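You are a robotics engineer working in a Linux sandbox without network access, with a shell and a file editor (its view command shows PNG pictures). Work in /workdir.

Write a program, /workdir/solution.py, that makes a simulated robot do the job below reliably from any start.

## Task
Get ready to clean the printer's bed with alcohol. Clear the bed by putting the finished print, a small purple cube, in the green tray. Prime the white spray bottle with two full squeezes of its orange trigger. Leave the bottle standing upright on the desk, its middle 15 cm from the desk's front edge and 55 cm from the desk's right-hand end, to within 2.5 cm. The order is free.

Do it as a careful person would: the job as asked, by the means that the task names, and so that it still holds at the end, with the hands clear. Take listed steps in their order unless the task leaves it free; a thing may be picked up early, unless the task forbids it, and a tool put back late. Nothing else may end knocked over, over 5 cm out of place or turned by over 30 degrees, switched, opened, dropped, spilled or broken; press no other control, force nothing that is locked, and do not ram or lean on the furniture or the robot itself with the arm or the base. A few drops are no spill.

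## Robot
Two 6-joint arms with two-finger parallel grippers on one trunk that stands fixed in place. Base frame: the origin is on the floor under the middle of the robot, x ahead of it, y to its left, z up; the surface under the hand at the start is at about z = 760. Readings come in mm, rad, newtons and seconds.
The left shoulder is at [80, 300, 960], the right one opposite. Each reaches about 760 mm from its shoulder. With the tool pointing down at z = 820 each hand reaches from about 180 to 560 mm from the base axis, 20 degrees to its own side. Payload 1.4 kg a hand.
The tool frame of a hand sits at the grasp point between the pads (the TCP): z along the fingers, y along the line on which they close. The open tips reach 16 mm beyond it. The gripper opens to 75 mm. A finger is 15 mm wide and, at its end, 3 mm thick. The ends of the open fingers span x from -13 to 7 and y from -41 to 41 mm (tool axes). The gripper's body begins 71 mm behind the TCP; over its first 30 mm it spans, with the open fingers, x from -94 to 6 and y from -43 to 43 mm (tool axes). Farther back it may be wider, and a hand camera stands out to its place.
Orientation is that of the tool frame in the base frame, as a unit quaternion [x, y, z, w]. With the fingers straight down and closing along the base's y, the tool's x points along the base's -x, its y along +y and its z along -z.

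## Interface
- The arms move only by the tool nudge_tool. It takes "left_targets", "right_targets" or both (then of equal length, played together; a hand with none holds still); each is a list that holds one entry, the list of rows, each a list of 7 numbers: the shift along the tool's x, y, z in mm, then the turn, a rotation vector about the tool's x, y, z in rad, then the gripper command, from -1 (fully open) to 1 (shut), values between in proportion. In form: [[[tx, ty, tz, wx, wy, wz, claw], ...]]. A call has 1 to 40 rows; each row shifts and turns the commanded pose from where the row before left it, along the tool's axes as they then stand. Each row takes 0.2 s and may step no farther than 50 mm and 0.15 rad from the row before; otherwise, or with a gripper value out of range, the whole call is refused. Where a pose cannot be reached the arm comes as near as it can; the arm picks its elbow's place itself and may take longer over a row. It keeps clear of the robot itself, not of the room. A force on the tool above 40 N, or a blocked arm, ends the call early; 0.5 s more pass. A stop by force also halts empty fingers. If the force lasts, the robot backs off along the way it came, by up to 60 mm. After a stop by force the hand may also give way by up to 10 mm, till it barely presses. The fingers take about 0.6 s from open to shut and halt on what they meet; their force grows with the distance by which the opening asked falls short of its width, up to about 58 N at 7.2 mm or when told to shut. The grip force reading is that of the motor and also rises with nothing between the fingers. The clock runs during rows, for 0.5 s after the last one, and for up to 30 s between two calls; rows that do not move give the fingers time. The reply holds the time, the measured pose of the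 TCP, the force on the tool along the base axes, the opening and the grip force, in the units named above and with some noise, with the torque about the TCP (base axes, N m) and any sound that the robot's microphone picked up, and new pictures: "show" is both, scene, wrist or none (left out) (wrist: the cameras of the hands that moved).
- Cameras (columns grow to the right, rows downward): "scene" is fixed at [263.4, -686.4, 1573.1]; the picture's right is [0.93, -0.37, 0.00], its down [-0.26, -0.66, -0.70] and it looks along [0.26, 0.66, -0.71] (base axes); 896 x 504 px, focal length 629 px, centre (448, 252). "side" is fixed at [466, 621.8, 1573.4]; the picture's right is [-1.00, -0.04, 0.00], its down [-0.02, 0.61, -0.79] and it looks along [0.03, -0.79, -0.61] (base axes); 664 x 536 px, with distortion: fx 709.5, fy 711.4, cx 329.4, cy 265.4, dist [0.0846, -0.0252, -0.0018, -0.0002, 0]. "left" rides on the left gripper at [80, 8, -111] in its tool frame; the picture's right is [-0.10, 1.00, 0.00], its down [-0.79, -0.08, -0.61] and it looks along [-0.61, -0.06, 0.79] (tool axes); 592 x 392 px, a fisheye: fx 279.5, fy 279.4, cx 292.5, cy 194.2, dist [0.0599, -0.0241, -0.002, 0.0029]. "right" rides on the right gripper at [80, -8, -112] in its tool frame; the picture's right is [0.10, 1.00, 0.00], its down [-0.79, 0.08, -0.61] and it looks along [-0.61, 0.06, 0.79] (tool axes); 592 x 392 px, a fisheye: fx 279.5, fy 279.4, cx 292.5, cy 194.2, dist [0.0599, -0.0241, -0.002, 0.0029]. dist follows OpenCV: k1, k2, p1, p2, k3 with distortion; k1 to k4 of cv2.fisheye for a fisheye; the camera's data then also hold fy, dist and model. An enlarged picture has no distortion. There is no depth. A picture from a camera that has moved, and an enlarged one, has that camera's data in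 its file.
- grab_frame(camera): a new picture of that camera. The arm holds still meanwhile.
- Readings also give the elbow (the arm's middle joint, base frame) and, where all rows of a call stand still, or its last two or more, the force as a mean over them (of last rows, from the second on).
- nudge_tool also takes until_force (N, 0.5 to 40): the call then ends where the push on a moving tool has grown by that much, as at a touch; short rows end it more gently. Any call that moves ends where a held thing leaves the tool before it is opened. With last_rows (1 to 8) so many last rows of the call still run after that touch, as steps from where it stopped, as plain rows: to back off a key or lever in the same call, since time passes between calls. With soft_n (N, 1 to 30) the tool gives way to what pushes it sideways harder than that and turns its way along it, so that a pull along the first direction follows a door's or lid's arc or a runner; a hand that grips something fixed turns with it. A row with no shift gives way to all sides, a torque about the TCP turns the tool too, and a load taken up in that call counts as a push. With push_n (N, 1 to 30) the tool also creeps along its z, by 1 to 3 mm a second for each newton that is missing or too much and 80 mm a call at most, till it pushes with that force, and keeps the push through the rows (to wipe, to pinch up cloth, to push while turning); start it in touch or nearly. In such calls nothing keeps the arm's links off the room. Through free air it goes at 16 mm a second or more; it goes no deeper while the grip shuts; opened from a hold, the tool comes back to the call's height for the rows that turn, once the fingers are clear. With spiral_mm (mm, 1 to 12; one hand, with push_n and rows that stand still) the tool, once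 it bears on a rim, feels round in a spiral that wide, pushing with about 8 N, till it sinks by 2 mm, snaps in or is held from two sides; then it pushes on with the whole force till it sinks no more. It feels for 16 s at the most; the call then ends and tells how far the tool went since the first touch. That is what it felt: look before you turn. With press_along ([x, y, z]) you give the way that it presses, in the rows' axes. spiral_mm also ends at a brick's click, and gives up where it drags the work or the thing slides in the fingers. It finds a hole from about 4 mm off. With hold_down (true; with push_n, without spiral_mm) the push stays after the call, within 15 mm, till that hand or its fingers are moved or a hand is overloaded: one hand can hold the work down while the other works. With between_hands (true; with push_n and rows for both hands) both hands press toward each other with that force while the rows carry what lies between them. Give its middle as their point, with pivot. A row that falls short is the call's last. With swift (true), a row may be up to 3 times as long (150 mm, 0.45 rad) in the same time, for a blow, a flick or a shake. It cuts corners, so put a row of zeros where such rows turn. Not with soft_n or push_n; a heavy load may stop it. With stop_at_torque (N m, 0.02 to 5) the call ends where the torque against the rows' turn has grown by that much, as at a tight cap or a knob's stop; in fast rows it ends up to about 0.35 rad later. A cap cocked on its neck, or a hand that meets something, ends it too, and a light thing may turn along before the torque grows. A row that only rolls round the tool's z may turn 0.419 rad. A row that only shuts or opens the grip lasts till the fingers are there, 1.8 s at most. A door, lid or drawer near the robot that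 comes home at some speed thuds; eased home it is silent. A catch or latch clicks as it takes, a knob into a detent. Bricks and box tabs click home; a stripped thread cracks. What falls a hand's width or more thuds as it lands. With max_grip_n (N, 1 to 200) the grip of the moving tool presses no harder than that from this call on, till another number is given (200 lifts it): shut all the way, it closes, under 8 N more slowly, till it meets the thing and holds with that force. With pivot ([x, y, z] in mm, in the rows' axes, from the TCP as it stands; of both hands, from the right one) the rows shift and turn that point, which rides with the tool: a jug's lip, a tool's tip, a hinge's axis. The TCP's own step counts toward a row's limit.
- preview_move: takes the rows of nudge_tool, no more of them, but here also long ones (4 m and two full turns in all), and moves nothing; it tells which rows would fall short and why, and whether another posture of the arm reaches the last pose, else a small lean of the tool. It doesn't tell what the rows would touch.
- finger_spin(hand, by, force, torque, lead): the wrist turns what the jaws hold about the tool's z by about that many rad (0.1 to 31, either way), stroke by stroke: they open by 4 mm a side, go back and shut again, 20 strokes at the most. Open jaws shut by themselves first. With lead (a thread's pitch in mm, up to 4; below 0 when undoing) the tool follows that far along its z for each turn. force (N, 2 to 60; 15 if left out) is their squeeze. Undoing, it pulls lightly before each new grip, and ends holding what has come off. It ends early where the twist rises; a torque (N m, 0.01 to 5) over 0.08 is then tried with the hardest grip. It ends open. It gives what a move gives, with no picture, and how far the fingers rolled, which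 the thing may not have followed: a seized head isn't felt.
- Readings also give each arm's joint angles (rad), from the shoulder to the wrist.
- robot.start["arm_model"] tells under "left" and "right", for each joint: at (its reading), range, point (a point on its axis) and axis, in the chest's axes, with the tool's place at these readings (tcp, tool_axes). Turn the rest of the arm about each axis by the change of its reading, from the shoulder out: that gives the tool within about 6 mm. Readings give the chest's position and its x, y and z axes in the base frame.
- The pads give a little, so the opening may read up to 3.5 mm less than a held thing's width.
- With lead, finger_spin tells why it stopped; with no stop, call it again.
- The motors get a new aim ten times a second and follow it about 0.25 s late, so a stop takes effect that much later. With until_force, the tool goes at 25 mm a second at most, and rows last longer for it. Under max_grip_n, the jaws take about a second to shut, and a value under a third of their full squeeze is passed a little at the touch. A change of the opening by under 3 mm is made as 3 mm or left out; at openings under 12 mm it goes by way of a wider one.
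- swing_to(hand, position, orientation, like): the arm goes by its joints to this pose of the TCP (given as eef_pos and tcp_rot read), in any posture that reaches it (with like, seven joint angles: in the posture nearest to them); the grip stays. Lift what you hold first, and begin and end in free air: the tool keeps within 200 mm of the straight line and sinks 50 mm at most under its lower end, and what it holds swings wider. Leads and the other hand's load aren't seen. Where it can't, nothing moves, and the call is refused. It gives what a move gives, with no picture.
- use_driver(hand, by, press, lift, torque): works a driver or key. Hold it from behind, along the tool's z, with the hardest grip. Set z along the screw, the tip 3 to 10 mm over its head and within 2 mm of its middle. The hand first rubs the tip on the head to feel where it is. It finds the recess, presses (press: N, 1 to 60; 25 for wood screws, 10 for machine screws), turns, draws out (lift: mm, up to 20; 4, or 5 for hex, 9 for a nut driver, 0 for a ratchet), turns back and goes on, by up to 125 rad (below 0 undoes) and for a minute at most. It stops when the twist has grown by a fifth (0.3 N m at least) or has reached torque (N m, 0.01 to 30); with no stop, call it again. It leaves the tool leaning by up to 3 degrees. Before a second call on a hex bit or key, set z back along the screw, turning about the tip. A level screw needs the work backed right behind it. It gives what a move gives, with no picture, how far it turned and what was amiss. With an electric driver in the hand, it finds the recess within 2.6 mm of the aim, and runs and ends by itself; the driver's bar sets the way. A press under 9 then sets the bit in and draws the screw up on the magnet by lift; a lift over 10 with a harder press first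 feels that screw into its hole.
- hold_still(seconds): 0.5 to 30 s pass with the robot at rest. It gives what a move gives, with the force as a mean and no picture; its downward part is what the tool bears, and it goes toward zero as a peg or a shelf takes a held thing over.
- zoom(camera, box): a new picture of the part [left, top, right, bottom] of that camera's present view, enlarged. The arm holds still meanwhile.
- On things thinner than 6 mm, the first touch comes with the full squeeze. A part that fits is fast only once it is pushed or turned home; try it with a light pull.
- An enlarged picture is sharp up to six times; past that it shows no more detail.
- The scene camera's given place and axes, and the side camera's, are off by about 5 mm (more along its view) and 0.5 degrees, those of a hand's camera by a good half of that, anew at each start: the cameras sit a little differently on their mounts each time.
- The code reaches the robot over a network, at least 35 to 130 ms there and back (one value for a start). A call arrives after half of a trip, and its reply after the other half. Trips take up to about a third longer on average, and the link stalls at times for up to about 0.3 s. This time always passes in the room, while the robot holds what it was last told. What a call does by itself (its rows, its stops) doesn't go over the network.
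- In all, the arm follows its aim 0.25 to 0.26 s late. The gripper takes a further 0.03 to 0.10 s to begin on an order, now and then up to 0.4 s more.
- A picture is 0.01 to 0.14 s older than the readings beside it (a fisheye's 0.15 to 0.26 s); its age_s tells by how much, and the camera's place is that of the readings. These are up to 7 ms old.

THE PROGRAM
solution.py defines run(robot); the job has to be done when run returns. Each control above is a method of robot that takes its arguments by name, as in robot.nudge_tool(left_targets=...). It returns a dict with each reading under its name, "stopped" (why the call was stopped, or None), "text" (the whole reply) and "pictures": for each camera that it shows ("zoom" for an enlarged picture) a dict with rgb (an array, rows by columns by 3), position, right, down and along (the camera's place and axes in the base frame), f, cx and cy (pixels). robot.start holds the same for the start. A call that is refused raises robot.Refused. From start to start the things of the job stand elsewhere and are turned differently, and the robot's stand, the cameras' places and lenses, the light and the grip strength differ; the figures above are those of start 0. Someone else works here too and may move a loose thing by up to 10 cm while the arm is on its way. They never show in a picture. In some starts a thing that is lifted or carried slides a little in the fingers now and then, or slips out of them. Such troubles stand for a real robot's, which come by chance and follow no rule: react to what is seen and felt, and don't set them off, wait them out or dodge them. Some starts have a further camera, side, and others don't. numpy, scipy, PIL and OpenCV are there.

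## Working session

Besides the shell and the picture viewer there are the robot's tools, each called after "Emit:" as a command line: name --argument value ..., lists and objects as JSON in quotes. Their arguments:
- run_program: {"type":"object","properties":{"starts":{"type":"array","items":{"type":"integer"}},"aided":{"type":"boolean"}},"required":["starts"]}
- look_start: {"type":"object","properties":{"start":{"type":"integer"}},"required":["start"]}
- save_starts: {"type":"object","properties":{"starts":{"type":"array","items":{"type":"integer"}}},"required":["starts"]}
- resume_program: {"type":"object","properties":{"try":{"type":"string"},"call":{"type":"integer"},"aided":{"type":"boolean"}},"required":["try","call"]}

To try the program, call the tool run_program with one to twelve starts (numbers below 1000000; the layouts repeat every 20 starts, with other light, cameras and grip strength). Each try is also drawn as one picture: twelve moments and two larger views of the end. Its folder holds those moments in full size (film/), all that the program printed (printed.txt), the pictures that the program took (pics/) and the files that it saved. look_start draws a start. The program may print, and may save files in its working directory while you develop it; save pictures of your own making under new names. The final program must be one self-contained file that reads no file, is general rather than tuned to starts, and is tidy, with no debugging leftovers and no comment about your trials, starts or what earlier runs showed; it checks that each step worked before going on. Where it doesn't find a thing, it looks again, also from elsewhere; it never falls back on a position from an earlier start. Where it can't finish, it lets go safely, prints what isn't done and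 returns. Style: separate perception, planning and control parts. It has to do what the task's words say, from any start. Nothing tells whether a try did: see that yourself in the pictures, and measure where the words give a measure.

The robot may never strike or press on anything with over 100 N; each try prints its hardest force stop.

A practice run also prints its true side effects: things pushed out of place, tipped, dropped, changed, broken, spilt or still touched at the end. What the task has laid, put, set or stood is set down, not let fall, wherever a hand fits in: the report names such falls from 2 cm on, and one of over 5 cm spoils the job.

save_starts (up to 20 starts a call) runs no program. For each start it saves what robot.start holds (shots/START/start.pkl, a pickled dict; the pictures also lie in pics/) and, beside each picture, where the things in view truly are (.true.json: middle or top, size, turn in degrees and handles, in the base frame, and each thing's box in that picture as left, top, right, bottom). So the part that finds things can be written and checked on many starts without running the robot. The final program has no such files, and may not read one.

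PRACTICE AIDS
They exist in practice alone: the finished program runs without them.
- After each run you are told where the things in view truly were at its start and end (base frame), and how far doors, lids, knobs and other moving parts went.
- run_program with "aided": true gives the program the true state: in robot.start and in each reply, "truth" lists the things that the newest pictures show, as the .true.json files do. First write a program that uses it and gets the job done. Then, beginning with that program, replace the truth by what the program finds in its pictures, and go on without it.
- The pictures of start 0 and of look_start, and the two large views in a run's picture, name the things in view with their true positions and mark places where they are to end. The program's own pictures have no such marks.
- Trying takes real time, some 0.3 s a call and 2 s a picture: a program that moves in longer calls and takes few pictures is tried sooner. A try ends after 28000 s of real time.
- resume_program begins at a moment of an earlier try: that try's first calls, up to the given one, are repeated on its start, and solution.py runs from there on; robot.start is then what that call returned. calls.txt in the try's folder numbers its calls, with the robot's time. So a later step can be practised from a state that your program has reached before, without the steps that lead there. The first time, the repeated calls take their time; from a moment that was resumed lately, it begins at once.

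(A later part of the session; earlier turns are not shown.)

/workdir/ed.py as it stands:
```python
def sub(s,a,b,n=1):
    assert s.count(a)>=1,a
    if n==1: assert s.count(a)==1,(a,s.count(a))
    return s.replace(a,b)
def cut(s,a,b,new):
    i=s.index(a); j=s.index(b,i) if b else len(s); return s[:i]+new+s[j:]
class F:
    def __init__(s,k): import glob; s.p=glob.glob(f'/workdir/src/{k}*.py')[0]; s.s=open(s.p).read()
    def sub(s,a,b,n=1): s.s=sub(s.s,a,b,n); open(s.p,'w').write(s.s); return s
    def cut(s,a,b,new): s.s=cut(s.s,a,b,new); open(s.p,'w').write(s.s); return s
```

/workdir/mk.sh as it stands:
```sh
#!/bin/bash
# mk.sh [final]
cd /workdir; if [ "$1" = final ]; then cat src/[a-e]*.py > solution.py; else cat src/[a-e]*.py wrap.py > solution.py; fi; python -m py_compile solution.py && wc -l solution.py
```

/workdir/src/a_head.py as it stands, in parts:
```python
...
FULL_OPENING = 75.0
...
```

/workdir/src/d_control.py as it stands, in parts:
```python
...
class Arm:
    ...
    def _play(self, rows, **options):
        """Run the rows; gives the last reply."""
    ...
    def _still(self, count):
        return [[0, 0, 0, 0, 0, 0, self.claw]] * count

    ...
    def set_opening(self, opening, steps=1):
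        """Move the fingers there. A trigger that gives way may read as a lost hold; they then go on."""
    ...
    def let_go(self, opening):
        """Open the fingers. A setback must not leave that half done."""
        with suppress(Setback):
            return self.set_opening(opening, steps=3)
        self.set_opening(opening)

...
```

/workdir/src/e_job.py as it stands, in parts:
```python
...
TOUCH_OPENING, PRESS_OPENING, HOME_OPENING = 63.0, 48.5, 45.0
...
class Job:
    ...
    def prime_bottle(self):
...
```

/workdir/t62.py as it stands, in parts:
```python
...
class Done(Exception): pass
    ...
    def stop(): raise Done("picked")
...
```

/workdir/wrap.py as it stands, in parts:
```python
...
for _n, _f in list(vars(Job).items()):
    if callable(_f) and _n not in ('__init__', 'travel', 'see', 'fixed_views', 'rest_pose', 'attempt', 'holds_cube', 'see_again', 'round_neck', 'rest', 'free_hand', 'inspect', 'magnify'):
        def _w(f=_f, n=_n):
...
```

```bash
cd /workdir && cat > solution.py <<'E'
def run(robot):
    s = robot.start
    print("w", s.get("left_gripper_width"), "g", s.get("left_gripper_force"), "heard", s.get("heard"), "stopped", s.get("stopped"))
    r = robot.grab_frame(camera="left")
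    print([(t["name"], t["centre"], t.get("yaw"), t.get("tilt"), t.get("now")) for t in r.get("truth", []) if "alcohol" in t["name"]])
E
```

```text
(no output)
```

Emit:
resume_program --try "032_start200" --call 51 --aided true

```text
start 200: the program ran to its end; ended at 85 s after 1 calls; force stops 0; side effects: spray trigger was pressed out of turn; spray is still touched; spray trigger is still touched; picture: runs/033_start200/film.png
truly, at the start (base frame, mm): test cube middle [661.0, -180.0, 918.0], turned 6.0 degrees; finished parts tray middle [531.0, -306.0, 775.0], turned -169.0 degrees; alcohol spray trigger middle [682.0, 42.0, 940.0], turned to -0.0 degrees (shut 0.0, open 20.0); alcohol spray middle [682.0, 73.0, 872.0], turned 90.0 degrees; oak desk middle [796.0, 395.0, 380.0], turned -90.0 degrees; printed gear middle [484.0, -363.0, 767.0], turned -129.0 degrees; printed bracket middle [514.0, -261.0, 782.0], turned -157.0 degrees; test cube middle [562.0, -296.0, 774.0], turned -152.0 degrees; printed gear middle [569.0, -356.0, 767.0], turned -149.0 degrees; printed bracket middle [579.0, -245.0, 782.0], turned -169.0 degrees; test cube middle [598.0, -296.0, 774.0], turned -169.0 degrees; printed gear middle [612.0, -344.0, 767.0], turned -169.0 degrees; front right levelling wheel middle [680.0, -285.0, 875.0], turned to -0.0 degrees (shut -1080.0, open 1080.0); printed bracket middle [695.0, 290.0, 778.0], turned -66.0 degrees; front left levelling wheel middle [680.0, -113.0, 875.0], turned to -0.0 degrees (shut -1080.0, open 1080.0); test cube middle [710.0, 408.0, 770.0], turned -39.0 degrees
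truly, at the end (base frame, mm): test cube middle [467.0, -299.0, 774.0], turned 14.0 degrees; finished parts tray middle [531.0, -306.0, 775.0], turned -169.0 degrees; alcohol spray trigger middle [683.0, 47.0, 941.0], turned to 20.0 degrees (shut 0.0, open 20.0); alcohol spray middle [682.0, 69.0, 873.0], turned 90.0 degrees; oak desk middle [796.0, 395.0, 380.0], turned -90.0 degrees; printer start button middle [779.0, -50.0, 869.0], slid to -0.0 (shut 0.0, open 2.0); menu knob middle [779.0, -50.0, 865.0], turned to 0.0 degrees (shut 0.0, open 280.0); light bar switch middle [792.0, -32.0, 803.0], turned to 13.0 degrees (shut -13.0, open 13.0); front left levelling wheel middle [680.0, -113.0, 875.0], turned to -0.0 degrees (shut -1080.0, open 1080.0); printer power switch middle [832.0, -32.0, 803.0], turned to 13.0 degrees (shut -13.0, open 13.0); rear left levelling wheel middle [849.0, -113.0, 875.0], turned to -0.0 degrees (shut -1080.0, open 1080.0); left hot end fan middle [777.0, 0.0, 1130.0], turned to 0.0 degrees (shut 0.0, open 360.0); printed bracket middle [695.0, 290.0, 778.0], turned -66.0 degrees; left print head middle [821.0, 0.0, 1140.0], slid to -0.0 (shut 0.0, open 290.0); build sheet middle [762.0, -199.0, 907.0], turned -90.0 degrees; print bed middle [765.0, -199.0, 896.0], slid to 110.0 (shut -50.0, open 110.0)
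truly, parts that move: alcohol spray trigger turns from 0 (shut) to 20 (open) degrees: -0 at the start, -0 to 20 on the way, 20 at the end; front right levelling wheel turns from -1080 (shut) to 1080 (open) degrees: -0 at the start, -0 to -0 on the way, -0 at the end; front left levelling wheel turns from -1080 (shut) to 1080 (open) degrees: -0 at the start, -0 to -0 on the way, -0 at the end; print bed slides from -50 (shut) to 110 (open) mm: 110 at the start, 110 to 110 on the way, 110 at the end; printer start button slides from 0 (shut) to 2 (open) mm: -0 at the start, -0 to -0 on the way, -0 at the end; menu knob turns from 0 (shut) to 280 (open) degrees: 0 at the start, 0 to 0 on the way, 0 at the end; rear left levelling wheel turns from -1080 (shut) to 1080 (open) degrees: -0 at the start, -0 to -0 on the way, -0 at the end; left hot end fan turns from 0 (shut) to 360 (open) degrees: 0 at the start, 0 to 0 on the way, 0 at the end
w 51.6 g 56.7 heard None stopped None
[('alcohol spray trigger', [683.0, 47.0, 941.0], None, None, 20.0), ('alcohol spray', [682.0, 69.0, 873.0], 90.0, 1, None)]
```

Emit:
resume_program --try "032_start200" --call 58 --aided true

```text
start 200: the program ran to its end; ended at 93 s after 1 calls; force stops 0; side effects: spray is still touched; spray trigger is still touched; picture: runs/034_start200/film.png
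truly, at the start (base frame, mm): test cube middle [661.0, -180.0, 918.0], turned 6.0 degrees; finished parts tray middle [531.0, -306.0, 775.0], turned -169.0 degrees; alcohol spray trigger middle [682.0, 42.0, 940.0], turned to -0.0 degrees (shut 0.0, open 20.0); alcohol spray middle [682.0, 73.0, 872.0], turned 90.0 degrees; oak desk middle [796.0, 395.0, 380.0], turned -90.0 degrees; printed gear middle [484.0, -363.0, 767.0], turned -129.0 degrees; printed bracket middle [514.0, -261.0, 782.0], turned -157.0 degrees; test cube middle [562.0, -296.0, 774.0], turned -152.0 degrees; printed gear middle [569.0, -356.0, 767.0], turned -149.0 degrees; printed bracket middle [579.0, -245.0, 782.0], turned -169.0 degrees; test cube middle [598.0, -296.0, 774.0], turned -169.0 degrees; printed gear middle [612.0, -344.0, 767.0], turned -169.0 degrees; front right levelling wheel middle [680.0, -285.0, 875.0], turned to -0.0 degrees (shut -1080.0, open 1080.0); printed bracket middle [695.0, 290.0, 778.0], turned -66.0 degrees; front left levelling wheel middle [680.0, -113.0, 875.0], turned to -0.0 degrees (shut -1080.0, open 1080.0); test cube middle [710.0, 408.0, 770.0], turned -39.0 degrees
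truly, at the end (base frame, mm): test cube middle [467.0, -299.0, 774.0], turned 14.0 degrees; finished parts tray middle [531.0, -306.0, 775.0], turned -169.0 degrees; alcohol spray trigger middle [680.0, 44.0, 941.0], turned to 19.5 degrees (shut 0.0, open 20.0); alcohol spray middle [681.0, 66.0, 873.0], turned 87.0 degrees; oak desk middle [796.0, 395.0, 380.0], turned -90.0 degrees; printer start button middle [779.0, -50.0, 869.0], slid to -0.0 (shut 0.0, open 2.0); menu knob middle [779.0, -50.0, 865.0], turned to 0.0 degrees (shut 0.0, open 280.0); light bar switch middle [792.0, -32.0, 803.0], turned to 13.0 degrees (shut -13.0, open 13.0); front left levelling wheel middle [680.0, -113.0, 875.0], turned to -0.0 degrees (shut -1080.0, open 1080.0); printer power switch middle [832.0, -32.0, 803.0], turned to 13.0 degrees (shut -13.0, open 13.0); rear left levelling wheel middle [849.0, -113.0, 875.0], turned to -0.0 degrees (shut -1080.0, open 1080.0); left hot end fan middle [777.0, 0.0, 1130.0], turned to 0.0 degrees (shut 0.0, open 360.0); printed bracket middle [695.0, 290.0, 778.0], turned -66.0 degrees; build sheet middle [762.0, -199.0, 907.0], turned -90.0 degrees; print bed middle [765.0, -199.0, 896.0], slid to 110.0 (shut -50.0, open 110.0); left print head middle [821.0, 0.0, 1140.0], slid to -0.0 (shut 0.0, open 290.0)
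truly, parts that move: alcohol spray trigger turns from 0 (shut) to 20 (open) degrees: -0 at the start, -0 to 20 on the way, 19.5 at the end; front right levelling wheel turns from -1080 (shut) to 1080 (open) degrees: -0 at the start, -0 to -0 on the way, -0 at the end; front left levelling wheel turns from -1080 (shut) to 1080 (open) degrees: -0 at the start, -0 to -0 on the way, -0 at the end; printer start button slides from 0 (shut) to 2 (open) mm: -0 at the start, -0 to -0 on the way, -0 at the end; menu knob turns from 0 (shut) to 280 (open) degrees: 0 at the start, 0 to 0 on the way, 0 at the end; light bar switch turns from -13 (shut) to 13 (open) degrees: 13 at the start, 13 to 13 on the way, 13 at the end; printer power switch turns from -13 (shut) to 13 (open) degrees: 13 at the start, 13 to 13 on the way, 13 at the end; rear left levelling wheel turns from -1080 (shut) to 1080 (open) degrees: -0 at the start, -0 to -0 on the way, -0 at the end
w 51.2 g 15.5 heard click stopped stopped in row 2 (left hand): the held thing left the tool; the commanded pose is now the measured one
[('alcohol spray trigger', [680.0, 44.0, 941.0], None, None, 19.5), ('alcohol spray', [681.0, 66.0, 873.0], 87.0, 0, None)]
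```

Emit:
resume_program --try "032_start200" --call 61 --aided true

```text
start 200: the program ran to its end; ended at 96 s after 1 calls; force stops 0; side effects: spray is still touched; spray trigger is still touched; picture: runs/035_start200/film.png
truly, at the start (base frame, mm): test cube middle [661.0, -180.0, 918.0], turned 6.0 degrees; finished parts tray middle [531.0, -306.0, 775.0], turned -169.0 degrees; alcohol spray trigger middle [682.0, 42.0, 940.0], turned to -0.0 degrees (shut 0.0, open 20.0); alcohol spray middle [682.0, 73.0, 872.0], turned 90.0 degrees; oak desk middle [796.0, 395.0, 380.0], turned -90.0 degrees; printed gear middle [484.0, -363.0, 767.0], turned -129.0 degrees; printed bracket middle [514.0, -261.0, 782.0], turned -157.0 degrees; test cube middle [562.0, -296.0, 774.0], turned -152.0 degrees; printed gear middle [569.0, -356.0, 767.0], turned -149.0 degrees; printed bracket middle [579.0, -245.0, 782.0], turned -169.0 degrees; test cube middle [598.0, -296.0, 774.0], turned -169.0 degrees; printed gear middle [612.0, -344.0, 767.0], turned -169.0 degrees; front right levelling wheel middle [680.0, -285.0, 875.0], turned to -0.0 degrees (shut -1080.0, open 1080.0); printed bracket middle [695.0, 290.0, 778.0], turned -66.0 degrees; front left levelling wheel middle [680.0, -113.0, 875.0], turned to -0.0 degrees (shut -1080.0, open 1080.0); test cube middle [710.0, 408.0, 770.0], turned -39.0 degrees
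truly, at the end (base frame, mm): test cube middle [467.0, -299.0, 774.0], turned 14.0 degrees; finished parts tray middle [531.0, -306.0, 775.0], turned -169.0 degrees; alcohol spray trigger middle [684.0, 48.0, 945.0], turned to 18.0 degrees (shut 0.0, open 20.0); alcohol spray middle [683.0, 65.0, 876.0], turned 91.0 degrees; oak desk middle [796.0, 395.0, 380.0], turned -90.0 degrees; printer start button middle [779.0, -50.0, 869.0], slid to -0.0 (shut 0.0, open 2.0); menu knob middle [779.0, -50.0, 865.0], turned to 0.0 degrees (shut 0.0, open 280.0); light bar switch middle [792.0, -32.0, 803.0], turned to 13.0 degrees (shut -13.0, open 13.0); front left levelling wheel middle [680.0, -113.0, 875.0], turned to -0.0 degrees (shut -1080.0, open 1080.0); printer power switch middle [832.0, -32.0, 803.0], turned to 13.0 degrees (shut -13.0, open 13.0); rear left levelling wheel middle [849.0, -113.0, 875.0], turned to -0.0 degrees (shut -1080.0, open 1080.0); left hot end fan middle [777.0, 0.0, 1130.0], turned to 0.0 degrees (shut 0.0, open 360.0); printed bracket middle [695.0, 290.0, 778.0], turned -66.0 degrees; build sheet middle [762.0, -199.0, 907.0], turned -90.0 degrees; print bed middle [765.0, -199.0, 896.0], slid to 110.0 (shut -50.0, open 110.0); left print head middle [821.0, 0.0, 1140.0], slid to -0.0 (shut 0.0, open 290.0)
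truly, parts that move: alcohol spray trigger turns from 0 (shut) to 20 (open) degrees: -0 at the start, -0 to 19.5 on the way, 18 at the end; front right levelling wheel turns from -1080 (shut) to 1080 (open) degrees: -0 at the start, -0 to -0 on the way, -0 at the end; front left levelling wheel turns from -1080 (shut) to 1080 (open) degrees: -0 at the start, -0 to -0 on the way, -0 at the end; printer start button slides from 0 (shut) to 2 (open) mm: -0 at the start, -0 to -0 on the way, -0 at the end; menu knob turns from 0 (shut) to 280 (open) degrees: 0 at the start, 0 to 0 on the way, 0 at the end; light bar switch turns from -13 (shut) to 13 (open) degrees: 13 at the start, 13 to 13 on the way, 13 at the end; printer power switch turns from -13 (shut) to 13 (open) degrees: 13 at the start, 13 to 13 on the way, 13 at the end; rear left levelling wheel turns from -1080 (shut) to 1080 (open) degrees: -0 at the start, -0 to -0 on the way, -0 at the end
w 47.5 g 11.3 heard None stopped None
[('alcohol spray trigger', [684.0, 48.0, 945.0], None, None, 18.0), ('alcohol spray', [683.0, 65.0, 876.0], 91.0, 6, None)]
```

Emit:
resume_program --try "032_start200" --call 80 --aided true

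```text
start 200: the program ran to its end; ended at 123 s after 1 calls; force stops 0; side effects: spray is still touched; spray trigger is still touched; picture: runs/036_start200/film.png
truly, at the start (base frame, mm): test cube middle [661.0, -180.0, 918.0], turned 6.0 degrees; finished parts tray middle [531.0, -306.0, 775.0], turned -169.0 degrees; alcohol spray trigger middle [682.0, 42.0, 940.0], turned to -0.0 degrees (shut 0.0, open 20.0); alcohol spray middle [682.0, 73.0, 872.0], turned 90.0 degrees; oak desk middle [796.0, 395.0, 380.0], turned -90.0 degrees; printed gear middle [484.0, -363.0, 767.0], turned -129.0 degrees; printed bracket middle [514.0, -261.0, 782.0], turned -157.0 degrees; test cube middle [562.0, -296.0, 774.0], turned -152.0 degrees; printed gear middle [569.0, -356.0, 767.0], turned -149.0 degrees; printed bracket middle [579.0, -245.0, 782.0], turned -169.0 degrees; test cube middle [598.0, -296.0, 774.0], turned -169.0 degrees; printed gear middle [612.0, -344.0, 767.0], turned -169.0 degrees; front right levelling wheel middle [680.0, -285.0, 875.0], turned to -0.0 degrees (shut -1080.0, open 1080.0); printed bracket middle [695.0, 290.0, 778.0], turned -66.0 degrees; front left levelling wheel middle [680.0, -113.0, 875.0], turned to -0.0 degrees (shut -1080.0, open 1080.0); test cube middle [710.0, 408.0, 770.0], turned -39.0 degrees
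truly, at the end (base frame, mm): test cube middle [467.0, -299.0, 774.0], turned 14.0 degrees; finished parts tray middle [531.0, -306.0, 775.0], turned -169.0 degrees; alcohol spray trigger middle [665.0, 30.0, 942.0], turned to 20.0 degrees (shut 0.0, open 20.0); alcohol spray middle [671.0, 50.0, 873.0], turned 73.0 degrees; oak desk middle [796.0, 395.0, 380.0], turned -90.0 degrees; printer start button middle [779.0, -50.0, 869.0], slid to -0.0 (shut 0.0, open 2.0); menu knob middle [779.0, -50.0, 865.0], turned to 0.0 degrees (shut 0.0, open 280.0); front left levelling wheel middle [680.0, -113.0, 875.0], turned to -0.0 degrees (shut -1080.0, open 1080.0); printer power switch middle [832.0, -32.0, 803.0], turned to 13.0 degrees (shut -13.0, open 13.0); rear left levelling wheel middle [849.0, -113.0, 875.0], turned to -0.0 degrees (shut -1080.0, open 1080.0); left hot end fan middle [777.0, 0.0, 1130.0], turned to 0.0 degrees (shut 0.0, open 360.0); build sheet middle [762.0, -199.0, 907.0], turned -90.0 degrees; print bed middle [765.0, -199.0, 896.0], slid to 110.0 (shut -50.0, open 110.0); left print head middle [821.0, 0.0, 1140.0], slid to -0.0 (shut 0.0, open 290.0); printed bracket middle [695.0, 290.0, 778.0], turned -66.0 degrees; printed bracket middle [514.0, -261.0, 782.0], turned -157.0 degrees
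truly, parts that move: alcohol spray trigger turns from 0 (shut) to 20 (open) degrees: -0 at the start, -0 to 20 on the way, 20 at the end; front right levelling wheel turns from -1080 (shut) to 1080 (open) degrees: -0 at the start, -0 to -0 on the way, -0 at the end; front left levelling wheel turns from -1080 (shut) to 1080 (open) degrees: -0 at the start, -0 to -0 on the way, -0 at the end; printer start button slides from 0 (shut) to 2 (open) mm: -0 at the start, -0 to -0 on the way, -0 at the end; menu knob turns from 0 (shut) to 280 (open) degrees: 0 at the start, 0 to 0 on the way, 0 at the end; light bar switch turns from -13 (shut) to 13 (open) degrees: 13 at the start, 13 to 13 on the way, 13 at the end; printer power switch turns from -13 (shut) to 13 (open) degrees: 13 at the start, 13 to 13 on the way, 13 at the end; rear left levelling wheel turns from -1080 (shut) to 1080 (open) degrees: -0 at the start, -0 to -0 on the way, -0 at the end
w 51.4 g 56.4 heard None stopped None
[('alcohol spray trigger', [665.0, 30.0, 942.0], None, None, 20.0), ('alcohol spray', [671.0, 50.0, 873.0], 73.0, 2, None)]
```

```bash
cd /workdir && cp final_032.py solution.py && cat t83.py && cat > t89.py <<'E'
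import glob,re,sys
rows=[]
for f in sorted(glob.glob('runs/0*_start*/dbg.txt')):
    name=f.split('/')[1]
    if int(name[:3])<24: continue
    L=open(f).read().split('\n')
    i=0
    while i<len(L):
        if L[i].startswith('== squeeze'):
            j=i+1; seq=[]; trig=0.0
            while j<len(L) and not L[j].startswith('=='):
                m=re.match(r'\s+(\d+) [\d.]+ (l n\d+|swing).* w([\d.]+) g([\d.]+)(.*)',L[j])
                if m: seq.append([m.group(2),float(m.group(3)),float(m.group(4)),'click' in m.group(5),'left the tool' in m.group(5),trig])
                m=re.match(r'\s+T trig ([-\d.]+)',L[j])
                if m and seq: trig=float(m.group(1)); seq[-1][5]=trig
                j+=1
            rows.append((name,seq)); i=j
        else: i+=1
print(len(rows))
import collections
C=collections.Counter()
for n,s in rows:
    odd=any(x[4] for x in s) or max([x[5] for x in s] or [0])<20
    if odd: print(n,' | '.join(f"w{x[1]} g{x[2]:.0f} t{x[5]}{' C' if x[3] else ''}{' LOST' if x[4] else ''}" for x in s[1:6]))
    elif len(s)>1: C[(round(s[1][1]*2)/2,s[1][5],s[1][3])]+=1
for k in sorted(C): print(k,C[k])
E
python t89.py
```

```text
import glob,re,sys,collections
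C=collections.Counter()
for d in sorted(sum((glob.glob(f'/workdir/runs/{a}*') for a in sys.argv[1:]),[])):
    L=open(d+'/dbg.txt').read().split('== squeeze')[1:]
    for s in L:
        s=re.split(r'again|== |!! ',s)[0]
        t=max([float(x) for x in re.findall(r'T trig (\S+)',s)] or [0]); w=min(float(x) for x in re.findall(r' w([\d.]+) g',s)); g=max(float(x) for x in re.findall(r' g([\d.]+)',s))
        C[t>=19.95]+=1
        if t<19.95 or w<50.5 or 'click' not in s or 'stopped' in s: print(d.split('/')[-1],'trig',t,'w',w,'g',g,'click' in s,'stopped' in s)
print(C)
110
024_start40 w59.2 g10 t5.1 C LOST | w59.6 g9 t4.8 | w74.7 g0 t-0.0 | w74.4 g0 t-0.0
024_start46 w52.6 g19 t18.6 C LOST | w52.6 g18 t18.7 | w74.7 g0 t-0.0 | w74.7 g0 t-0.0
025_start57 w55.1 g7 t8.7 C LOST | w53.6 g8 t10.7 | w74.5 g0 t-0.0 | w74.5 g0 t-0.0
030_start67 w53.3 g12 t17.6 C LOST | w53.3 g12 t17.6 | w74.9 g0 t-0.0 | w74.9 g0 t-0.0
030_start67 w52.5 g13 t19.1 C LOST | w52.5 g13 t19.1 | w74.9 g0 t-0.0 | w74.9 g0 t-0.0
030_start76 w52.7 g15 t18.6 C LOST | w52.7 g15 t18.6 | w75.0 g0 t-0.0 | w75.0 g0 t-0.0
030_start76 w52.7 g16 t18.5 C LOST | w52.7 g15 t18.6 | w75.0 g0 t-0.0 | w75.0 g0 t-0.0
031_start40 w51.8 g18 t20.0 C LOST | w51.8 g18 t20.0 | w51.4 g33 t20.0 | w51.4 g57 t20.0 | w63.6 g0 t-0.0
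031_start85 w51.9 g14 t20.0 C LOST | w51.9 g13 t20.0 | w51.7 g36 t20.0 | w51.4 g53 t20.0 | w63.2 g1 t-0.0
(51.0, 20.0, True) 2
(51.5, 19.7, True) 1
(51.5, 20.0, True) 36
(52.0, 20.0, True) 60
(52.5, 20.0, True) 1
(53.0, 20.0, True) 1
```

```bash
cd /workdir && for r in 031_start40 031_start85 030_start67; do echo $r; grep -n -B3 -A12 "left the tool" runs/$r/dbg.txt | grep -v "T trig" | cut -c1-150 | head -24; done
```

```text
031_start40
129-    [55] again bottle(679 79 760) y269 m0.69 err(-4 -1 0) y0 E(3.8 1.2 -0.8)(4 3 -11) axis(-23.1 14.7 -2.0)
130-== squeeze
131-  56 87.3 l n2 d(0 0 0) -> (675.6 60.7 921.7) y2 p3 F(-1 -0 1) w62.9 g0.2 {'max_grip_n': 200} 
132:  57 88.4 l n4 d(0 0 0) -> (675.8 63.7 921.3) y3 p3 F(-1 1 2) w51.8 g18.5 {'max_grip_n': 200} stopped in row 2 (left hand): the held thing left th
134-      T bottle [682.0, 67.0, 873.0] 90.0 tilt 1
135-  58 89.1 swing (676 64 921) -> (675.5 63.4 921.6) F(0 -0 0) w51.8 g18.0  
136-  59 90.3 l n2 d(0 0 0) -> (675.4 63.1 921.5) y3 p3 F(-0 0 0) w51.4 g33.2 {'max_grip_n': 200} 
137-  60 91.3 l n2 d(0 0 0) -> (675.6 63.6 921.5) y3 p3 F(-0 0 0) w51.4 g56.7 {'max_grip_n': 200} 
138-  61 93.2 l n4 d(0 0 0) -> (675.5 62.3 921.3) y2 p3 F(0 -1 0) w63.6 g0.5 {'max_grip_n': 200} 
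140-      T bottle [681.0, 70.0, 873.0] 89.0 tilt 1
141-  62 94.4 l n2 d(0 0 0) -> (675.3 62.3 920.4) y3 p3 F(-0 -0 1) w74.7 g0.0 {'max_grip_n': 200} 
142-      T bottle [681.0, 68.0, 872.0] 88.0 tilt 0
143-== centre_on_neck
144-    [63] again bottle(678 77 760) y269 m0.60 err(-3 -0 0) y1 E(3.8 1.1 -0.8)(4 4 -12) axis(-24.3 11.7 -2.7)
031_start85
138-        miss (-0.6 -0.4 -0.7) sag (-2 0 -1 -9 0 2) 
139-== squeeze
140-  55 96.2 l n2 d(0 0 0) -> (466.6 150.3 916.4) y-1 p4 F(1 -1 -2) w63.0 g1.2 {'max_grip_n': 200} 
141:  56 98.2 l n4 d(0 0 0) -> (465.4 152.1 914.8) y-1 p4 F(-0 -0 -1) w51.9 g14.2 {'max_grip_n': 200} stopped in row 2 (left hand): the held thing lef
143-      T bottle [465.0, 154.0, 873.0] 85.0 tilt 1
144-  57 99.0 swing (465 152 915) -> (465.4 152.1 914.8) F(-1 -0 -1) w51.9 g12.8  
145-  58 100.2 l n2 d(0 0 0) -> (465.5 152.2 914.8) y-1 p4 F(0 0 0) w51.7 g35.9 {'max_grip_n': 200} 
146-  59 101.2 l n2 d(0 0 0) -> (465.5 152.1 914.8) y-1 p4 F(0 -0 1) w51.4 g52.8 {'max_grip_n': 200} 
147-  60 102.8 l n4 d(0 0 0) -> (465.4 151.1 914.7) y-1 p4 F(0 -0 2) w63.2 g0.6 {'max_grip_n': 200} 
149-      T bottle [466.0, 158.0, 873.0] 86.0 tilt 1
150-  61 104.0 l n2 d(0 0 0) -> (465.4 151.4 914.3) y-1 p4 F(1 0 -0) w75.0 g0.1 {'max_grip_n': 200} 
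151-      T bottle [465.0, 157.0, 872.0] 84.0 tilt 0
152-== centre_on_neck
153-    [62] again bottle(462 167 760) y263 m0.74 err(-4 1 0) y-1 E(3.0 -0.1 0.4)(-3 3 -4) axis(-21.8 13.4 -2.2)
030_start67
113-    [46] again bottle(484 95 760) y269 m0.77 err(-2 -1 0) y-1 E(-3.4 -0.8 -0.2)(-1 1 -3) axis(-20.5 15.6 -0.6)
114-== squeeze
115-  47 81.6 l n2 d(0 0 0) -> (485.1 79.4 914.5) y2 p5 F(-3 2 1) w62.9 g0.2 {'max_grip_n': 200} 
116:  48 82.6 l n4 d(0 0 0) -> (485.2 81.0 913.6) y2 p5 F(-2 1 1) w53.3 g11.8 {'max_grip_n': 200} stopped in row 2 (left hand): the held thing left th
118-      T bottle [486.0, 84.0, 872.0] 89.0 tilt 0
119-  49 83.4 swing (485 81 914) -> (485.0 80.9 913.6) F(-1 0 0) w53.3 g12.1  
120:!! SETBACK squeeze the left arm was stopped in row 2 (left hand): the held thing left the tool; the commanded pose is now the measured one
121-  50 84.9 l n4 d(0 0 0) -> (484.8 80.4 913.7) y2 p5 F(-1 1 0) w74.9 g0.1 {'max_grip_n': 200} 
123-      T bottle [485.0, 86.0, 872.0] 86.0 tilt 0
124-  51 86.9 l n7 d(-64 -4 5) -> (423.5 78.2 912.4) y2 p5 F(4 -2 -3) w74.9 g0.0  
125-        miss (0.8 0.3 -0.7) sag (-6 -3 1 -6 4 1) 
126:!! SETBACK prime_bottle the left arm was stopped in row 2 (left hand): the held thing left the tool; the commanded pose is now the measured one
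127-== prime_bottle
128-  52 87.8 l n2 d(0 0 0) -> (423.5 78.2 912.3) y2 p5 F(2 -2 -2) w74.9 g0.1 {'max_grip_n': 200} 
129-== sightings
130-    [52] plan_path (380 123 958) (336 167 1006) c21 m44 0.8s
131-  53 91.6 l n12 d(-18 95 119) -> (329.9 172.1 1008.7) y-28 p47 F(-5 0 -5) w74.9 g0.1  
132-        miss (-0.7 0.2 -2.2) sag (-4 -0 -10 3 3 -2) 
133-    [54] find_bottle bottle(495 79 760) y265 m0.82 err(10 -16 -0) y-1 E(-2.5 1.7 1.7)(7 -6 -2) 2.1s
134-    [54] plan_neck_grasp (15 0 174) y93 p4 0.0s
135-    [54] plan_path (405 68 912) c49 m37 0.0s
136-  55 97.3 l n10 d(114 -87 -40) -> (399.4 70.4 920.3) y-2 p4 F(-0 1 5) w74.9 g0.2  
137-        miss (0.3 -3.7 0.2) sag (1 -6 0 1 1 1) 
138-    [56] again bottle(487 88 760) y265 m0.86 err(1 -7 -0) y-1 E(-3.5 -0.0 -0.4)(2 -3 -4) axis(-22.1 23.9 82.8)
```

```bash
cd /workdir && cp -r src src_old9 && python - <<'E'
from ed import F
d=F('d')
d.cut('''        """Move the fingers there. A trigger''','''    def let_go(''','''        claws = (1 - 2 * np.linspace(self.opening, opening, steps + 1)[1:] / FULL_OPENING).clip(-1, 1)
        self.claw = claws[-1]
        self._play([[0, 0, 0, 0, 0, 0, claw] for claw in claws] + self._still(1), max_grip_n=200)

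''')
e=F('e')
e.sub('''# The trigger's stop holds the fingers this far apart. If they get nearer, it is sliding off them.
STOP_OPENINGS = (50.3, 52.6)
''','''# The trigger's stop holds the fingers this far apart: at the least, commonly and at the most.
# If they get nearer, it is sliding off them.
STOP_LEAST, STOP_COMMON, STOP_MOST = 50.3, 52.1, 52.6
''')
e.cut('''    def squeeze(self):''','''    def prime_bottle(''','''    def pull_trigger(self):
        """Press the trigger home. If it reads as a lost hold, go on only while it is short of its stop."""
        arm = self.left
        arm.set_opening(TOUCH_OPENING)
        for opening, steps in (PRESS_OPENING, 3), (HOME_OPENING, 2):
            try:
                arm.set_opening(opening, steps)
                far_enough = STOP_LEAST
            except LostHold:
                far_enough = STOP_COMMON
            if arm.opening < far_enough:
                break

    def squeeze(self):
        """Pull the trigger once and let it spring back. Gives whether it clicked and came to its stop."""
        arm, clicks = self.left, self.left.clicks
        try:
            self.pull_trigger()
        finally:
            full = arm.clicks > clicks and STOP_LEAST < arm.opening < STOP_MOST
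            self.squeezes += full
        arm.set_opening(TOUCH_OPENING, steps=3)
        arm.set_opening(FULL_OPENING)
        return full

''')
E
sed -i "s/'inspect', 'magnify')/'inspect', 'magnify', 'pull_trigger')/" wrap.py; ./mk.sh; sed -n '/def set_opening/,/def grip/p' src/d_control.py
```

```text
1786 solution.py
    def set_opening(self, opening, steps=1):
        claws = (1 - 2 * np.linspace(self.opening, opening, steps + 1)[1:] / FULL_OPENING).clip(-1, 1)
        self.claw = claws[-1]
        self._play([[0, 0, 0, 0, 0, 0, claw] for claw in claws] + self._still(1), max_grip_n=200)

    def let_go(self, opening):
        """Open the fingers. A setback must not leave that half done."""
        with suppress(Setback):
            return self.set_opening(opening, steps=3)
        self.set_opening(opening)

    def grip(self, force):
```

Emit:
run_program --starts '[200,76,67,40,46]' --aided true

```text
start 200: the program ran to its end; ended at 172 s after 113 calls; force stops 0; side effects: none; picture: runs/037_start200/film.png
truly, at the start (base frame, mm): test cube middle [661.0, -180.0, 918.0], turned 6.0 degrees; finished parts tray middle [531.0, -306.0, 775.0], turned -169.0 degrees; alcohol spray trigger middle [682.0, 42.0, 940.0], turned to -0.0 degrees (shut 0.0, open 20.0); alcohol spray middle [682.0, 73.0, 872.0], turned 90.0 degrees; oak desk middle [796.0, 395.0, 380.0], turned -90.0 degrees; printed gear middle [484.0, -363.0, 767.0], turned -129.0 degrees; printed bracket middle [514.0, -261.0, 782.0], turned -157.0 degrees; test cube middle [562.0, -296.0, 774.0], turned -152.0 degrees; printed gear middle [569.0, -356.0, 767.0], turned -149.0 degrees; printed bracket middle [579.0, -245.0, 782.0], turned -169.0 degrees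; test cube middle [598.0, -296.0, 774.0], turned -169.0 degrees; printed gear middle [612.0, -344.0, 767.0], turned -169.0 degrees; front right levelling wheel middle [680.0, -285.0, 875.0], turned to -0.0 degrees (shut -1080.0, open 1080.0); printed bracket middle [695.0, 290.0, 778.0], turned -66.0 degrees; front left levelling wheel middle [680.0, -113.0, 875.0], turned to -0.0 degrees (shut -1080.0, open 1080.0); test cube middle [710.0, 408.0, 770.0], turned -39.0 degrees
truly, at the end (base frame, mm): test cube middle [464.0, -292.0, 774.0], turned 14.0 degrees; finished parts tray middle [531.0, -306.0, 775.0], turned -169.0 degrees; alcohol spray trigger middle [521.0, 12.0, 940.0], turned to -0.0 degrees (shut 0.0, open 20.0); alcohol spray middle [522.0, 42.0, 872.0], turned 87.0 degrees; oak desk middle [796.0, 395.0, 380.0], turned -90.0 degrees; printed bracket middle [514.0, -261.0, 782.0], turned -157.0 degrees; printed gear middle [484.0, -363.0, 767.0], turned -129.0 degrees; test cube middle [562.0, -296.0, 774.0], turned -152.0 degrees; printed bracket middle [579.0, -245.0, 782.0], turned -169.0 degrees; test cube middle [598.0, -296.0, 774.0], turned -169.0 degrees; front left levelling wheel middle [680.0, -113.0, 875.0], turned to -0.0 degrees (shut -1080.0, open 1080.0); printed gear middle [569.0, -356.0, 767.0], turned -149.0 degrees; front right levelling wheel middle [680.0, -285.0, 875.0], turned to -0.0 degrees (shut -1080.0, open 1080.0); printed gear middle [612.0, -344.0, 767.0], turned -169.0 degrees; build sheet middle [762.0, -199.0, 907.0], turned -90.0 degrees; print bed middle [765.0, -199.0, 896.0], slid to 110.0 (shut -50.0, open 110.0)
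truly, parts that move: alcohol spray trigger turns from 0 (shut) to 20 (open) degrees: -0 at the start, -0 to 20 on the way, -0 at the end; front right levelling wheel turns from -1080 (shut) to 1080 (open) degrees: -0 at the start, -0 to -0 on the way, -0 at the end; front left levelling wheel turns from -1080 (shut) to 1080 (open) degrees: -0 at the start, -0 to -0 on the way, -0 at the end; print bed slides from -50 (shut) to 110 (open) mm: 110 at the start, 110 to 110 on the way, 110 at the end; printer start button slides from 0 (shut) to 2 (open) mm: -0 at the start, -0 to -0 on the way, -0 at the end; menu knob turns from 0 (shut) to 280 (open) degrees: 0 at the start, 0 to 0 on the way, 0 at the end; rear left levelling wheel turns from -1080 (shut) to 1080 (open) degrees: -0 at the start, -0 to -0 on the way, -0 at the end; left hot end fan turns from 0 (shut) to 360 (open) degrees: 0 at the start, 0 to 0 on the way, 0 at the end
The job is done.

start 76: the program ran to its end; ended at 174 s after 114 calls; force stops 0; side effects: none; picture: runs/037_start76/film.png
truly, at the start (base frame, mm): test cube middle [628.0, -103.0, 918.0], turned -93.0 degrees; finished parts tray middle [486.0, -283.0, 775.0], turned -153.0 degrees; alcohol spray trigger middle [602.0, 160.0, 940.0], turned to -0.0 degrees (shut 0.0, open 20.0); alcohol spray middle [602.0, 191.0, 872.0], turned 90.0 degrees; oak desk middle [746.0, 395.0, 380.0], turned -90.0 degrees; printed gear middle [456.0, -351.0, 767.0], turned -113.0 degrees; printed bracket middle [458.0, -245.0, 782.0], turned -141.0 degrees; test cube middle [513.0, -265.0, 774.0], turned -136.0 degrees; printed gear middle [536.0, -320.0, 767.0], turned -133.0 degrees; printed bracket middle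 [515.0, -211.0, 782.0], turned -153.0 degrees; test cube middle [548.0, -255.0, 774.0], turned -153.0 degrees; printed gear middle [575.0, -297.0, 767.0], turned -153.0 degrees; front right levelling wheel middle [630.0, -285.0, 875.0], turned to -0.0 degrees (shut -1080.0, open 1080.0); printed bracket middle [645.0, 290.0, 778.0], turned -66.0 degrees; front left levelling wheel middle [630.0, -113.0, 875.0], turned to -0.0 degrees (shut -1080.0, open 1080.0); test cube middle [660.0, 408.0, 770.0], turned -39.0 degrees
truly, at the end (base frame, mm): test cube middle [423.0, -286.0, 774.0], turned -56.0 degrees; finished parts tray middle [486.0, -283.0, 775.0], turned -153.0 degrees; alcohol spray trigger middle [475.0, 7.0, 940.0], turned to -0.0 degrees (shut 0.0, open 20.0); alcohol spray middle [478.0, 38.0, 872.0], turned 84.0 degrees; oak desk middle [746.0, 395.0, 380.0], turned -90.0 degrees; printed bracket middle [458.0, -245.0, 782.0], turned -141.0 degrees; printed bracket middle [515.0, -211.0, 782.0], turned -153.0 degrees; test cube middle [513.0, -265.0, 774.0], turned -136.0 degrees; printed gear middle [456.0, -351.0, 767.0], turned -113.0 degrees; test cube middle [548.0, -255.0, 774.0], turned -153.0 degrees; front left levelling wheel middle [630.0, -113.0, 875.0], turned to 0.0 degrees (shut -1080.0, open 1080.0); printed gear middle [536.0, -320.0, 767.0], turned -133.0 degrees; front right levelling wheel middle [630.0, -285.0, 875.0], turned to 0.0 degrees (shut -1080.0, open 1080.0); printed gear middle [575.0, -297.0, 767.0], turned -153.0 degrees; printed bracket middle [645.0, 290.0, 778.0], turned -66.0 degrees; build sheet middle [712.0, -199.0, 907.0], turned -90.0 degrees
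truly, parts that move: alcohol spray trigger turns from 0 (shut) to 20 (open) degrees: -0 at the start, -0 to 20 on the way, -0 at the end; front right levelling wheel turns from -1080 (shut) to 1080 (open) degrees: -0 at the start, -0 to -0 on the way, 0 at the end; front left levelling wheel turns from -1080 (shut) to 1080 (open) degrees: -0 at the start, -0 to -0 on the way, 0 at the end; print bed slides from -50 (shut) to 110 (open) mm: 110 at the start, 110 to 110 on the way, 110 at the end; printer start button slides from 0 (shut) to 2 (open) mm: -0 at the start, -0 to -0 on the way, -0 at the end; menu knob turns from 0 (shut) to 280 (open) degrees: 0 at the start, 0 to 0 on the way, 0 at the end; left hot end fan turns from 0 (shut) to 360 (open) degrees: 0 at the start, 0 to 0 on the way, 0 at the end; rear left levelling wheel turns from -1080 (shut) to 1080 (open) degrees: -0 at the start, -0 to -0 on the way, 0 at the end
The job is done.

start 67: the program ran to its end; ended at 158 s after 106 calls; force stops 0; side effects: none; picture: runs/037_start67/film.png
truly, at the start (base frame, mm): test cube middle [621.0, -213.0, 918.0], turned 126.0 degrees; finished parts tray middle [520.0, -205.0, 775.0], turned -22.0 degrees; alcohol spray trigger middle [486.0, 56.0, 940.0], turned to -0.0 degrees (shut 0.0, open 20.0); alcohol spray middle [486.0, 87.0, 872.0], turned 90.0 degrees; oak desk middle [746.0, 345.0, 380.0], turned -90.0 degrees; printed bracket middle [447.0, -230.0, 782.0], turned -22.0 degrees; printed bracket middle [510.0, -252.0, 782.0], turned -10.0 degrees; test cube middle [458.0, -177.0, 774.0], turned -22.0 degrees; test cube middle [489.0, -197.0, 774.0], turned -5.0 degrees; printed gear middle [472.0, -129.0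, 767.0], turned -22.0 degrees; printed gear middle [515.0, -143.0, 767.0], turned -2.0 degrees; printed gear middle [590.0, -183.0, 767.0], turned 18.0 degrees; front left levelling wheel middle [630.0, -163.0, 875.0], turned to -0.0 degrees (shut -1080.0, open 1080.0); printed bracket middle [645.0, 240.0, 778.0], turned -66.0 degrees; test cube middle [660.0, 358.0, 770.0], turned -39.0 degrees; build sheet middle [711.0, -249.0, 907.0], turned -90.0 degrees
truly, at the end (base frame, mm): test cube middle [540.0, -196.0, 774.0], turned 87.0 degrees; finished parts tray middle [520.0, -205.0, 775.0], turned -22.0 degrees; alcohol spray trigger middle [478.0, -43.0, 940.0], turned to -0.0 degrees (shut 0.0, open 20.0); alcohol spray middle [479.0, -12.0, 872.0], turned 86.0 degrees; oak desk middle [746.0, 345.0, 380.0], turned -90.0 degrees; printed bracket middle [447.0, -230.0, 782.0], turned -22.0 degrees; test cube middle [458.0, -177.0, 774.0], turned -22.0 degrees; test cube middle [489.0, -197.0, 774.0], turned -5.0 degrees; printed bracket middle [510.0, -252.0, 782.0], turned -10.0 degrees; printed gear middle [472.0, -129.0, 767.0], turned -22.0 degrees; printed gear middle [515.0, -143.0, 767.0], turned -2.0 degrees; front left levelling wheel middle [630.0, -163.0, 875.0], turned to 0.0 degrees (shut -1080.0, open 1080.0); front right levelling wheel middle [630.0, -335.0, 875.0], turned to 0.0 degrees (shut -1080.0, open 1080.0); printed gear middle [590.0, -183.0, 767.0], turned 18.0 degrees; build sheet middle [712.0, -249.0, 907.0], turned -90.0 degrees; printed bracket middle [645.0, 240.0, 778.0], turned -66.0 degrees
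truly, parts that move: alcohol spray trigger turns from 0 (shut) to 20 (open) degrees: -0 at the start, -0 to 20 on the way, -0 at the end; front left levelling wheel turns from -1080 (shut) to 1080 (open) degrees: -0 at the start, -0 to -0 on the way, 0 at the end; print bed slides from -50 (shut) to 110 (open) mm: 110 at the start, 110 to 110 on the way, 110 at the end; printer start button slides from 0 (shut) to 2 (open) mm: -0 at the start, -0 to -0 on the way, -0 at the end; front right levelling wheel turns from -1080 (shut) to 1080 (open) degrees: -0 at the start, -0 to -0 on the way, 0 at the end; menu knob turns from 0 (shut) to 280 (open) degrees: 0 at the start, 0 to 0 on the way, 0 at the end; rear left levelling wheel turns from -1080 (shut) to 1080 (open) degrees: -0 at the start, -0 to -0 on the way, 0 at the end; light bar switch turns from -13 (shut) to 13 (open) degrees: 13 at the start, 13 to 13 on the way, 13 at the end
The job is done.

start 40: the program ran to its end; ended at 180 s after 116 calls; force stops 0; side effects: none; picture: runs/037_start40/film.png
truly, at the start (base frame, mm): test cube middle [661.0, -180.0, 918.0], turned 6.0 degrees; finished parts tray middle [531.0, -306.0, 775.0], turned -169.0 degrees; alcohol spray trigger middle [682.0, 42.0, 940.0], turned to -0.0 degrees (shut 0.0, open 20.0); alcohol spray middle [682.0, 73.0, 872.0], turned 90.0 degrees; oak desk middle [796.0, 395.0, 380.0], turned -90.0 degrees; printed gear middle [484.0, -363.0, 767.0], turned -129.0 degrees; printed bracket middle [514.0, -261.0, 782.0], turned -157.0 degrees; test cube middle [562.0, -296.0, 774.0], turned -152.0 degrees; printed gear middle [569.0, -356.0, 767.0], turned -149.0 degrees; printed bracket middle [579.0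, -245.0, 782.0], turned -169.0 degrees; test cube middle [598.0, -296.0, 774.0], turned -169.0 degrees; printed gear middle [612.0, -344.0, 767.0], turned -169.0 degrees; front right levelling wheel middle [680.0, -285.0, 875.0], turned to -0.0 degrees (shut -1080.0, open 1080.0); printed bracket middle [695.0, 290.0, 778.0], turned -66.0 degrees; front left levelling wheel middle [680.0, -113.0, 875.0], turned to -0.0 degrees (shut -1080.0, open 1080.0); test cube middle [710.0, 408.0, 770.0], turned -39.0 degrees
truly, at the end (base frame, mm): test cube middle [468.0, -298.0, 774.0], turned 12.0 degrees; finished parts tray middle [531.0, -306.0, 775.0], turned -169.0 degrees; alcohol spray trigger middle [523.0, 10.0, 940.0], turned to -0.0 degrees (shut 0.0, open 20.0); alcohol spray middle [524.0, 40.0, 872.0], turned 86.0 degrees; oak desk middle [796.0, 395.0, 380.0], turned -90.0 degrees; printed bracket middle [514.0, -261.0, 782.0], turned -157.0 degrees; printed gear middle [484.0, -363.0, 767.0], turned -129.0 degrees; test cube middle [562.0, -296.0, 774.0], turned -152.0 degrees; printed bracket middle [579.0, -245.0, 782.0], turned -169.0 degrees; test cube middle [598.0, -296.0, 774.0], turned -169.0 degrees; front left levelling wheel middle [680.0, -113.0, 875.0], turned to -0.0 degrees (shut -1080.0, open 1080.0); printed gear middle [569.0, -356.0, 767.0], turned -149.0 degrees; front right levelling wheel middle [680.0, -285.0, 875.0], turned to -0.0 degrees (shut -1080.0, open 1080.0); printed gear middle [612.0, -344.0, 767.0], turned -169.0 degrees; build sheet middle [762.0, -199.0, 907.0], turned -90.0 degrees; print bed middle [765.0, -199.0, 896.0], slid to 110.0 (shut -50.0, open 110.0)
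truly, parts that move: alcohol spray trigger turns from 0 (shut) to 20 (open) degrees: -0 at the start, -0 to 20 on the way, -0 at the end; front right levelling wheel turns from -1080 (shut) to 1080 (open) degrees: -0 at the start, -0 to -0 on the way, -0 at the end; front left levelling wheel turns from -1080 (shut) to 1080 (open) degrees: -0 at the start, -0 to -0 on the way, -0 at the end; print bed slides from -50 (shut) to 110 (open) mm: 110 at the start, 110 to 110 on the way, 110 at the end; printer start button slides from 0 (shut) to 2 (open) mm: -0 at the start, -0 to -0 on the way, -0 at the end; menu knob turns from 0 (shut) to 280 (open) degrees: 0 at the start, 0 to 0 on the way, 0 at the end; rear left levelling wheel turns from -1080 (shut) to 1080 (open) degrees: -0 at the start, -0 to -0 on the way, -0 at the end; left hot end fan turns from 0 (shut) to 360 (open) degrees: 0 at the start, 0 to 0 on the way, 0 at the end
The job is done.

start 46: the program ran to its end; ended at 173 s after 109 calls; force stops 0; side effects: none; picture: runs/037_start46/film.png
truly, at the start (base frame, mm): test cube middle [677.0, -93.0, 918.0], turned -130.0 degrees; finished parts tray middle [539.0, -300.0, 775.0], turned -136.0 degrees; alcohol spray trigger middle [512.0, 201.0, 940.0], turned to -0.0 degrees (shut 0.0, open 20.0); alcohol spray middle [512.0, 232.0, 872.0], turned 90.0 degrees; oak desk middle [796.0, 395.0, 380.0], turned -90.0 degrees; printed bracket middle [500.0, -272.0, 782.0], turned -124.0 degrees; printed gear middle [531.0, -373.0, 767.0], turned -96.0 degrees; test cube middle [559.0, -275.0, 774.0], turned -119.0 degrees; printed bracket middle [545.0, -223.0, 782.0], turned -136.0 degrees; test cube middle [590.0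, -255.0, 774.0], turned -136.0 degrees; printed gear middle [598.0, -321.0, 767.0], turned -116.0 degrees; printed gear middle [628.0, -286.0, 767.0], turned -136.0 degrees; front right levelling wheel middle [680.0, -285.0, 875.0], turned to -0.0 degrees (shut -1080.0, open 1080.0); printed bracket middle [695.0, 290.0, 778.0], turned -66.0 degrees; front left levelling wheel middle [680.0, -113.0, 875.0], turned to -0.0 degrees (shut -1080.0, open 1080.0); test cube middle [710.0, 408.0, 770.0], turned -39.0 degrees
truly, at the end (base frame, mm): test cube middle [479.0, -331.0, 774.0], turned -135.0 degrees; finished parts tray middle [539.0, -300.0, 775.0], turned -136.0 degrees; alcohol spray trigger middle [532.0, 10.0, 940.0], turned to -0.0 degrees (shut 0.0, open 20.0); alcohol spray middle [533.0, 40.0, 872.0], turned 89.0 degrees; oak desk middle [796.0, 395.0, 380.0], turned -90.0 degrees; printed bracket middle [501.0, -272.0, 782.0], turned -124.0 degrees; printed bracket middle [545.0, -223.0, 782.0], turned -136.0 degrees; test cube middle [559.0, -275.0, 774.0], turned -119.0 degrees; test cube middle [590.0, -255.0, 774.0], turned -136.0 degrees; printed gear middle [531.0, -373.0, 767.0], turned -96.0 degrees; front left levelling wheel middle [680.0, -113.0, 875.0], turned to -0.0 degrees (shut -1080.0, open 1080.0); front right levelling wheel middle [680.0, -285.0, 875.0], turned to -0.0 degrees (shut -1080.0, open 1080.0); printed gear middle [598.0, -321.0, 767.0], turned -116.0 degrees; printed gear middle [628.0, -286.0, 767.0], turned -136.0 degrees; build sheet middle [761.0, -199.0, 907.0], turned -90.0 degrees; print bed middle [765.0, -199.0, 896.0], slid to 110.0 (shut -50.0, open 110.0)
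truly, parts that move: alcohol spray trigger turns from 0 (shut) to 20 (open) degrees: -0 at the start, -0 to 20 on the way, -0 at the end; front right levelling wheel turns from -1080 (shut) to 1080 (open) degrees: -0 at the start, -0 to -0 on the way, -0 at the end; front left levelling wheel turns from -1080 (shut) to 1080 (open) degrees: -0 at the start, -0 to -0 on the way, -0 at the end; print bed slides from -50 (shut) to 110 (open) mm: 110 at the start, 110 to 110 on the way, 110 at the end; printer start button slides from 0 (shut) to 2 (open) mm: -0 at the start, -0 to -0 on the way, -0 at the end; menu knob turns from 0 (shut) to 280 (open) degrees: 0 at the start, 0 to 0 on the way, 0 at the end; left hot end fan turns from 0 (shut) to 360 (open) degrees: 0 at the start, 0 to 0 on the way, 0 at the end; rear left levelling wheel turns from -1080 (shut) to 1080 (open) degrees: -0 at the start, -0 to -0 on the way, -0 at the end
The job is done.
```

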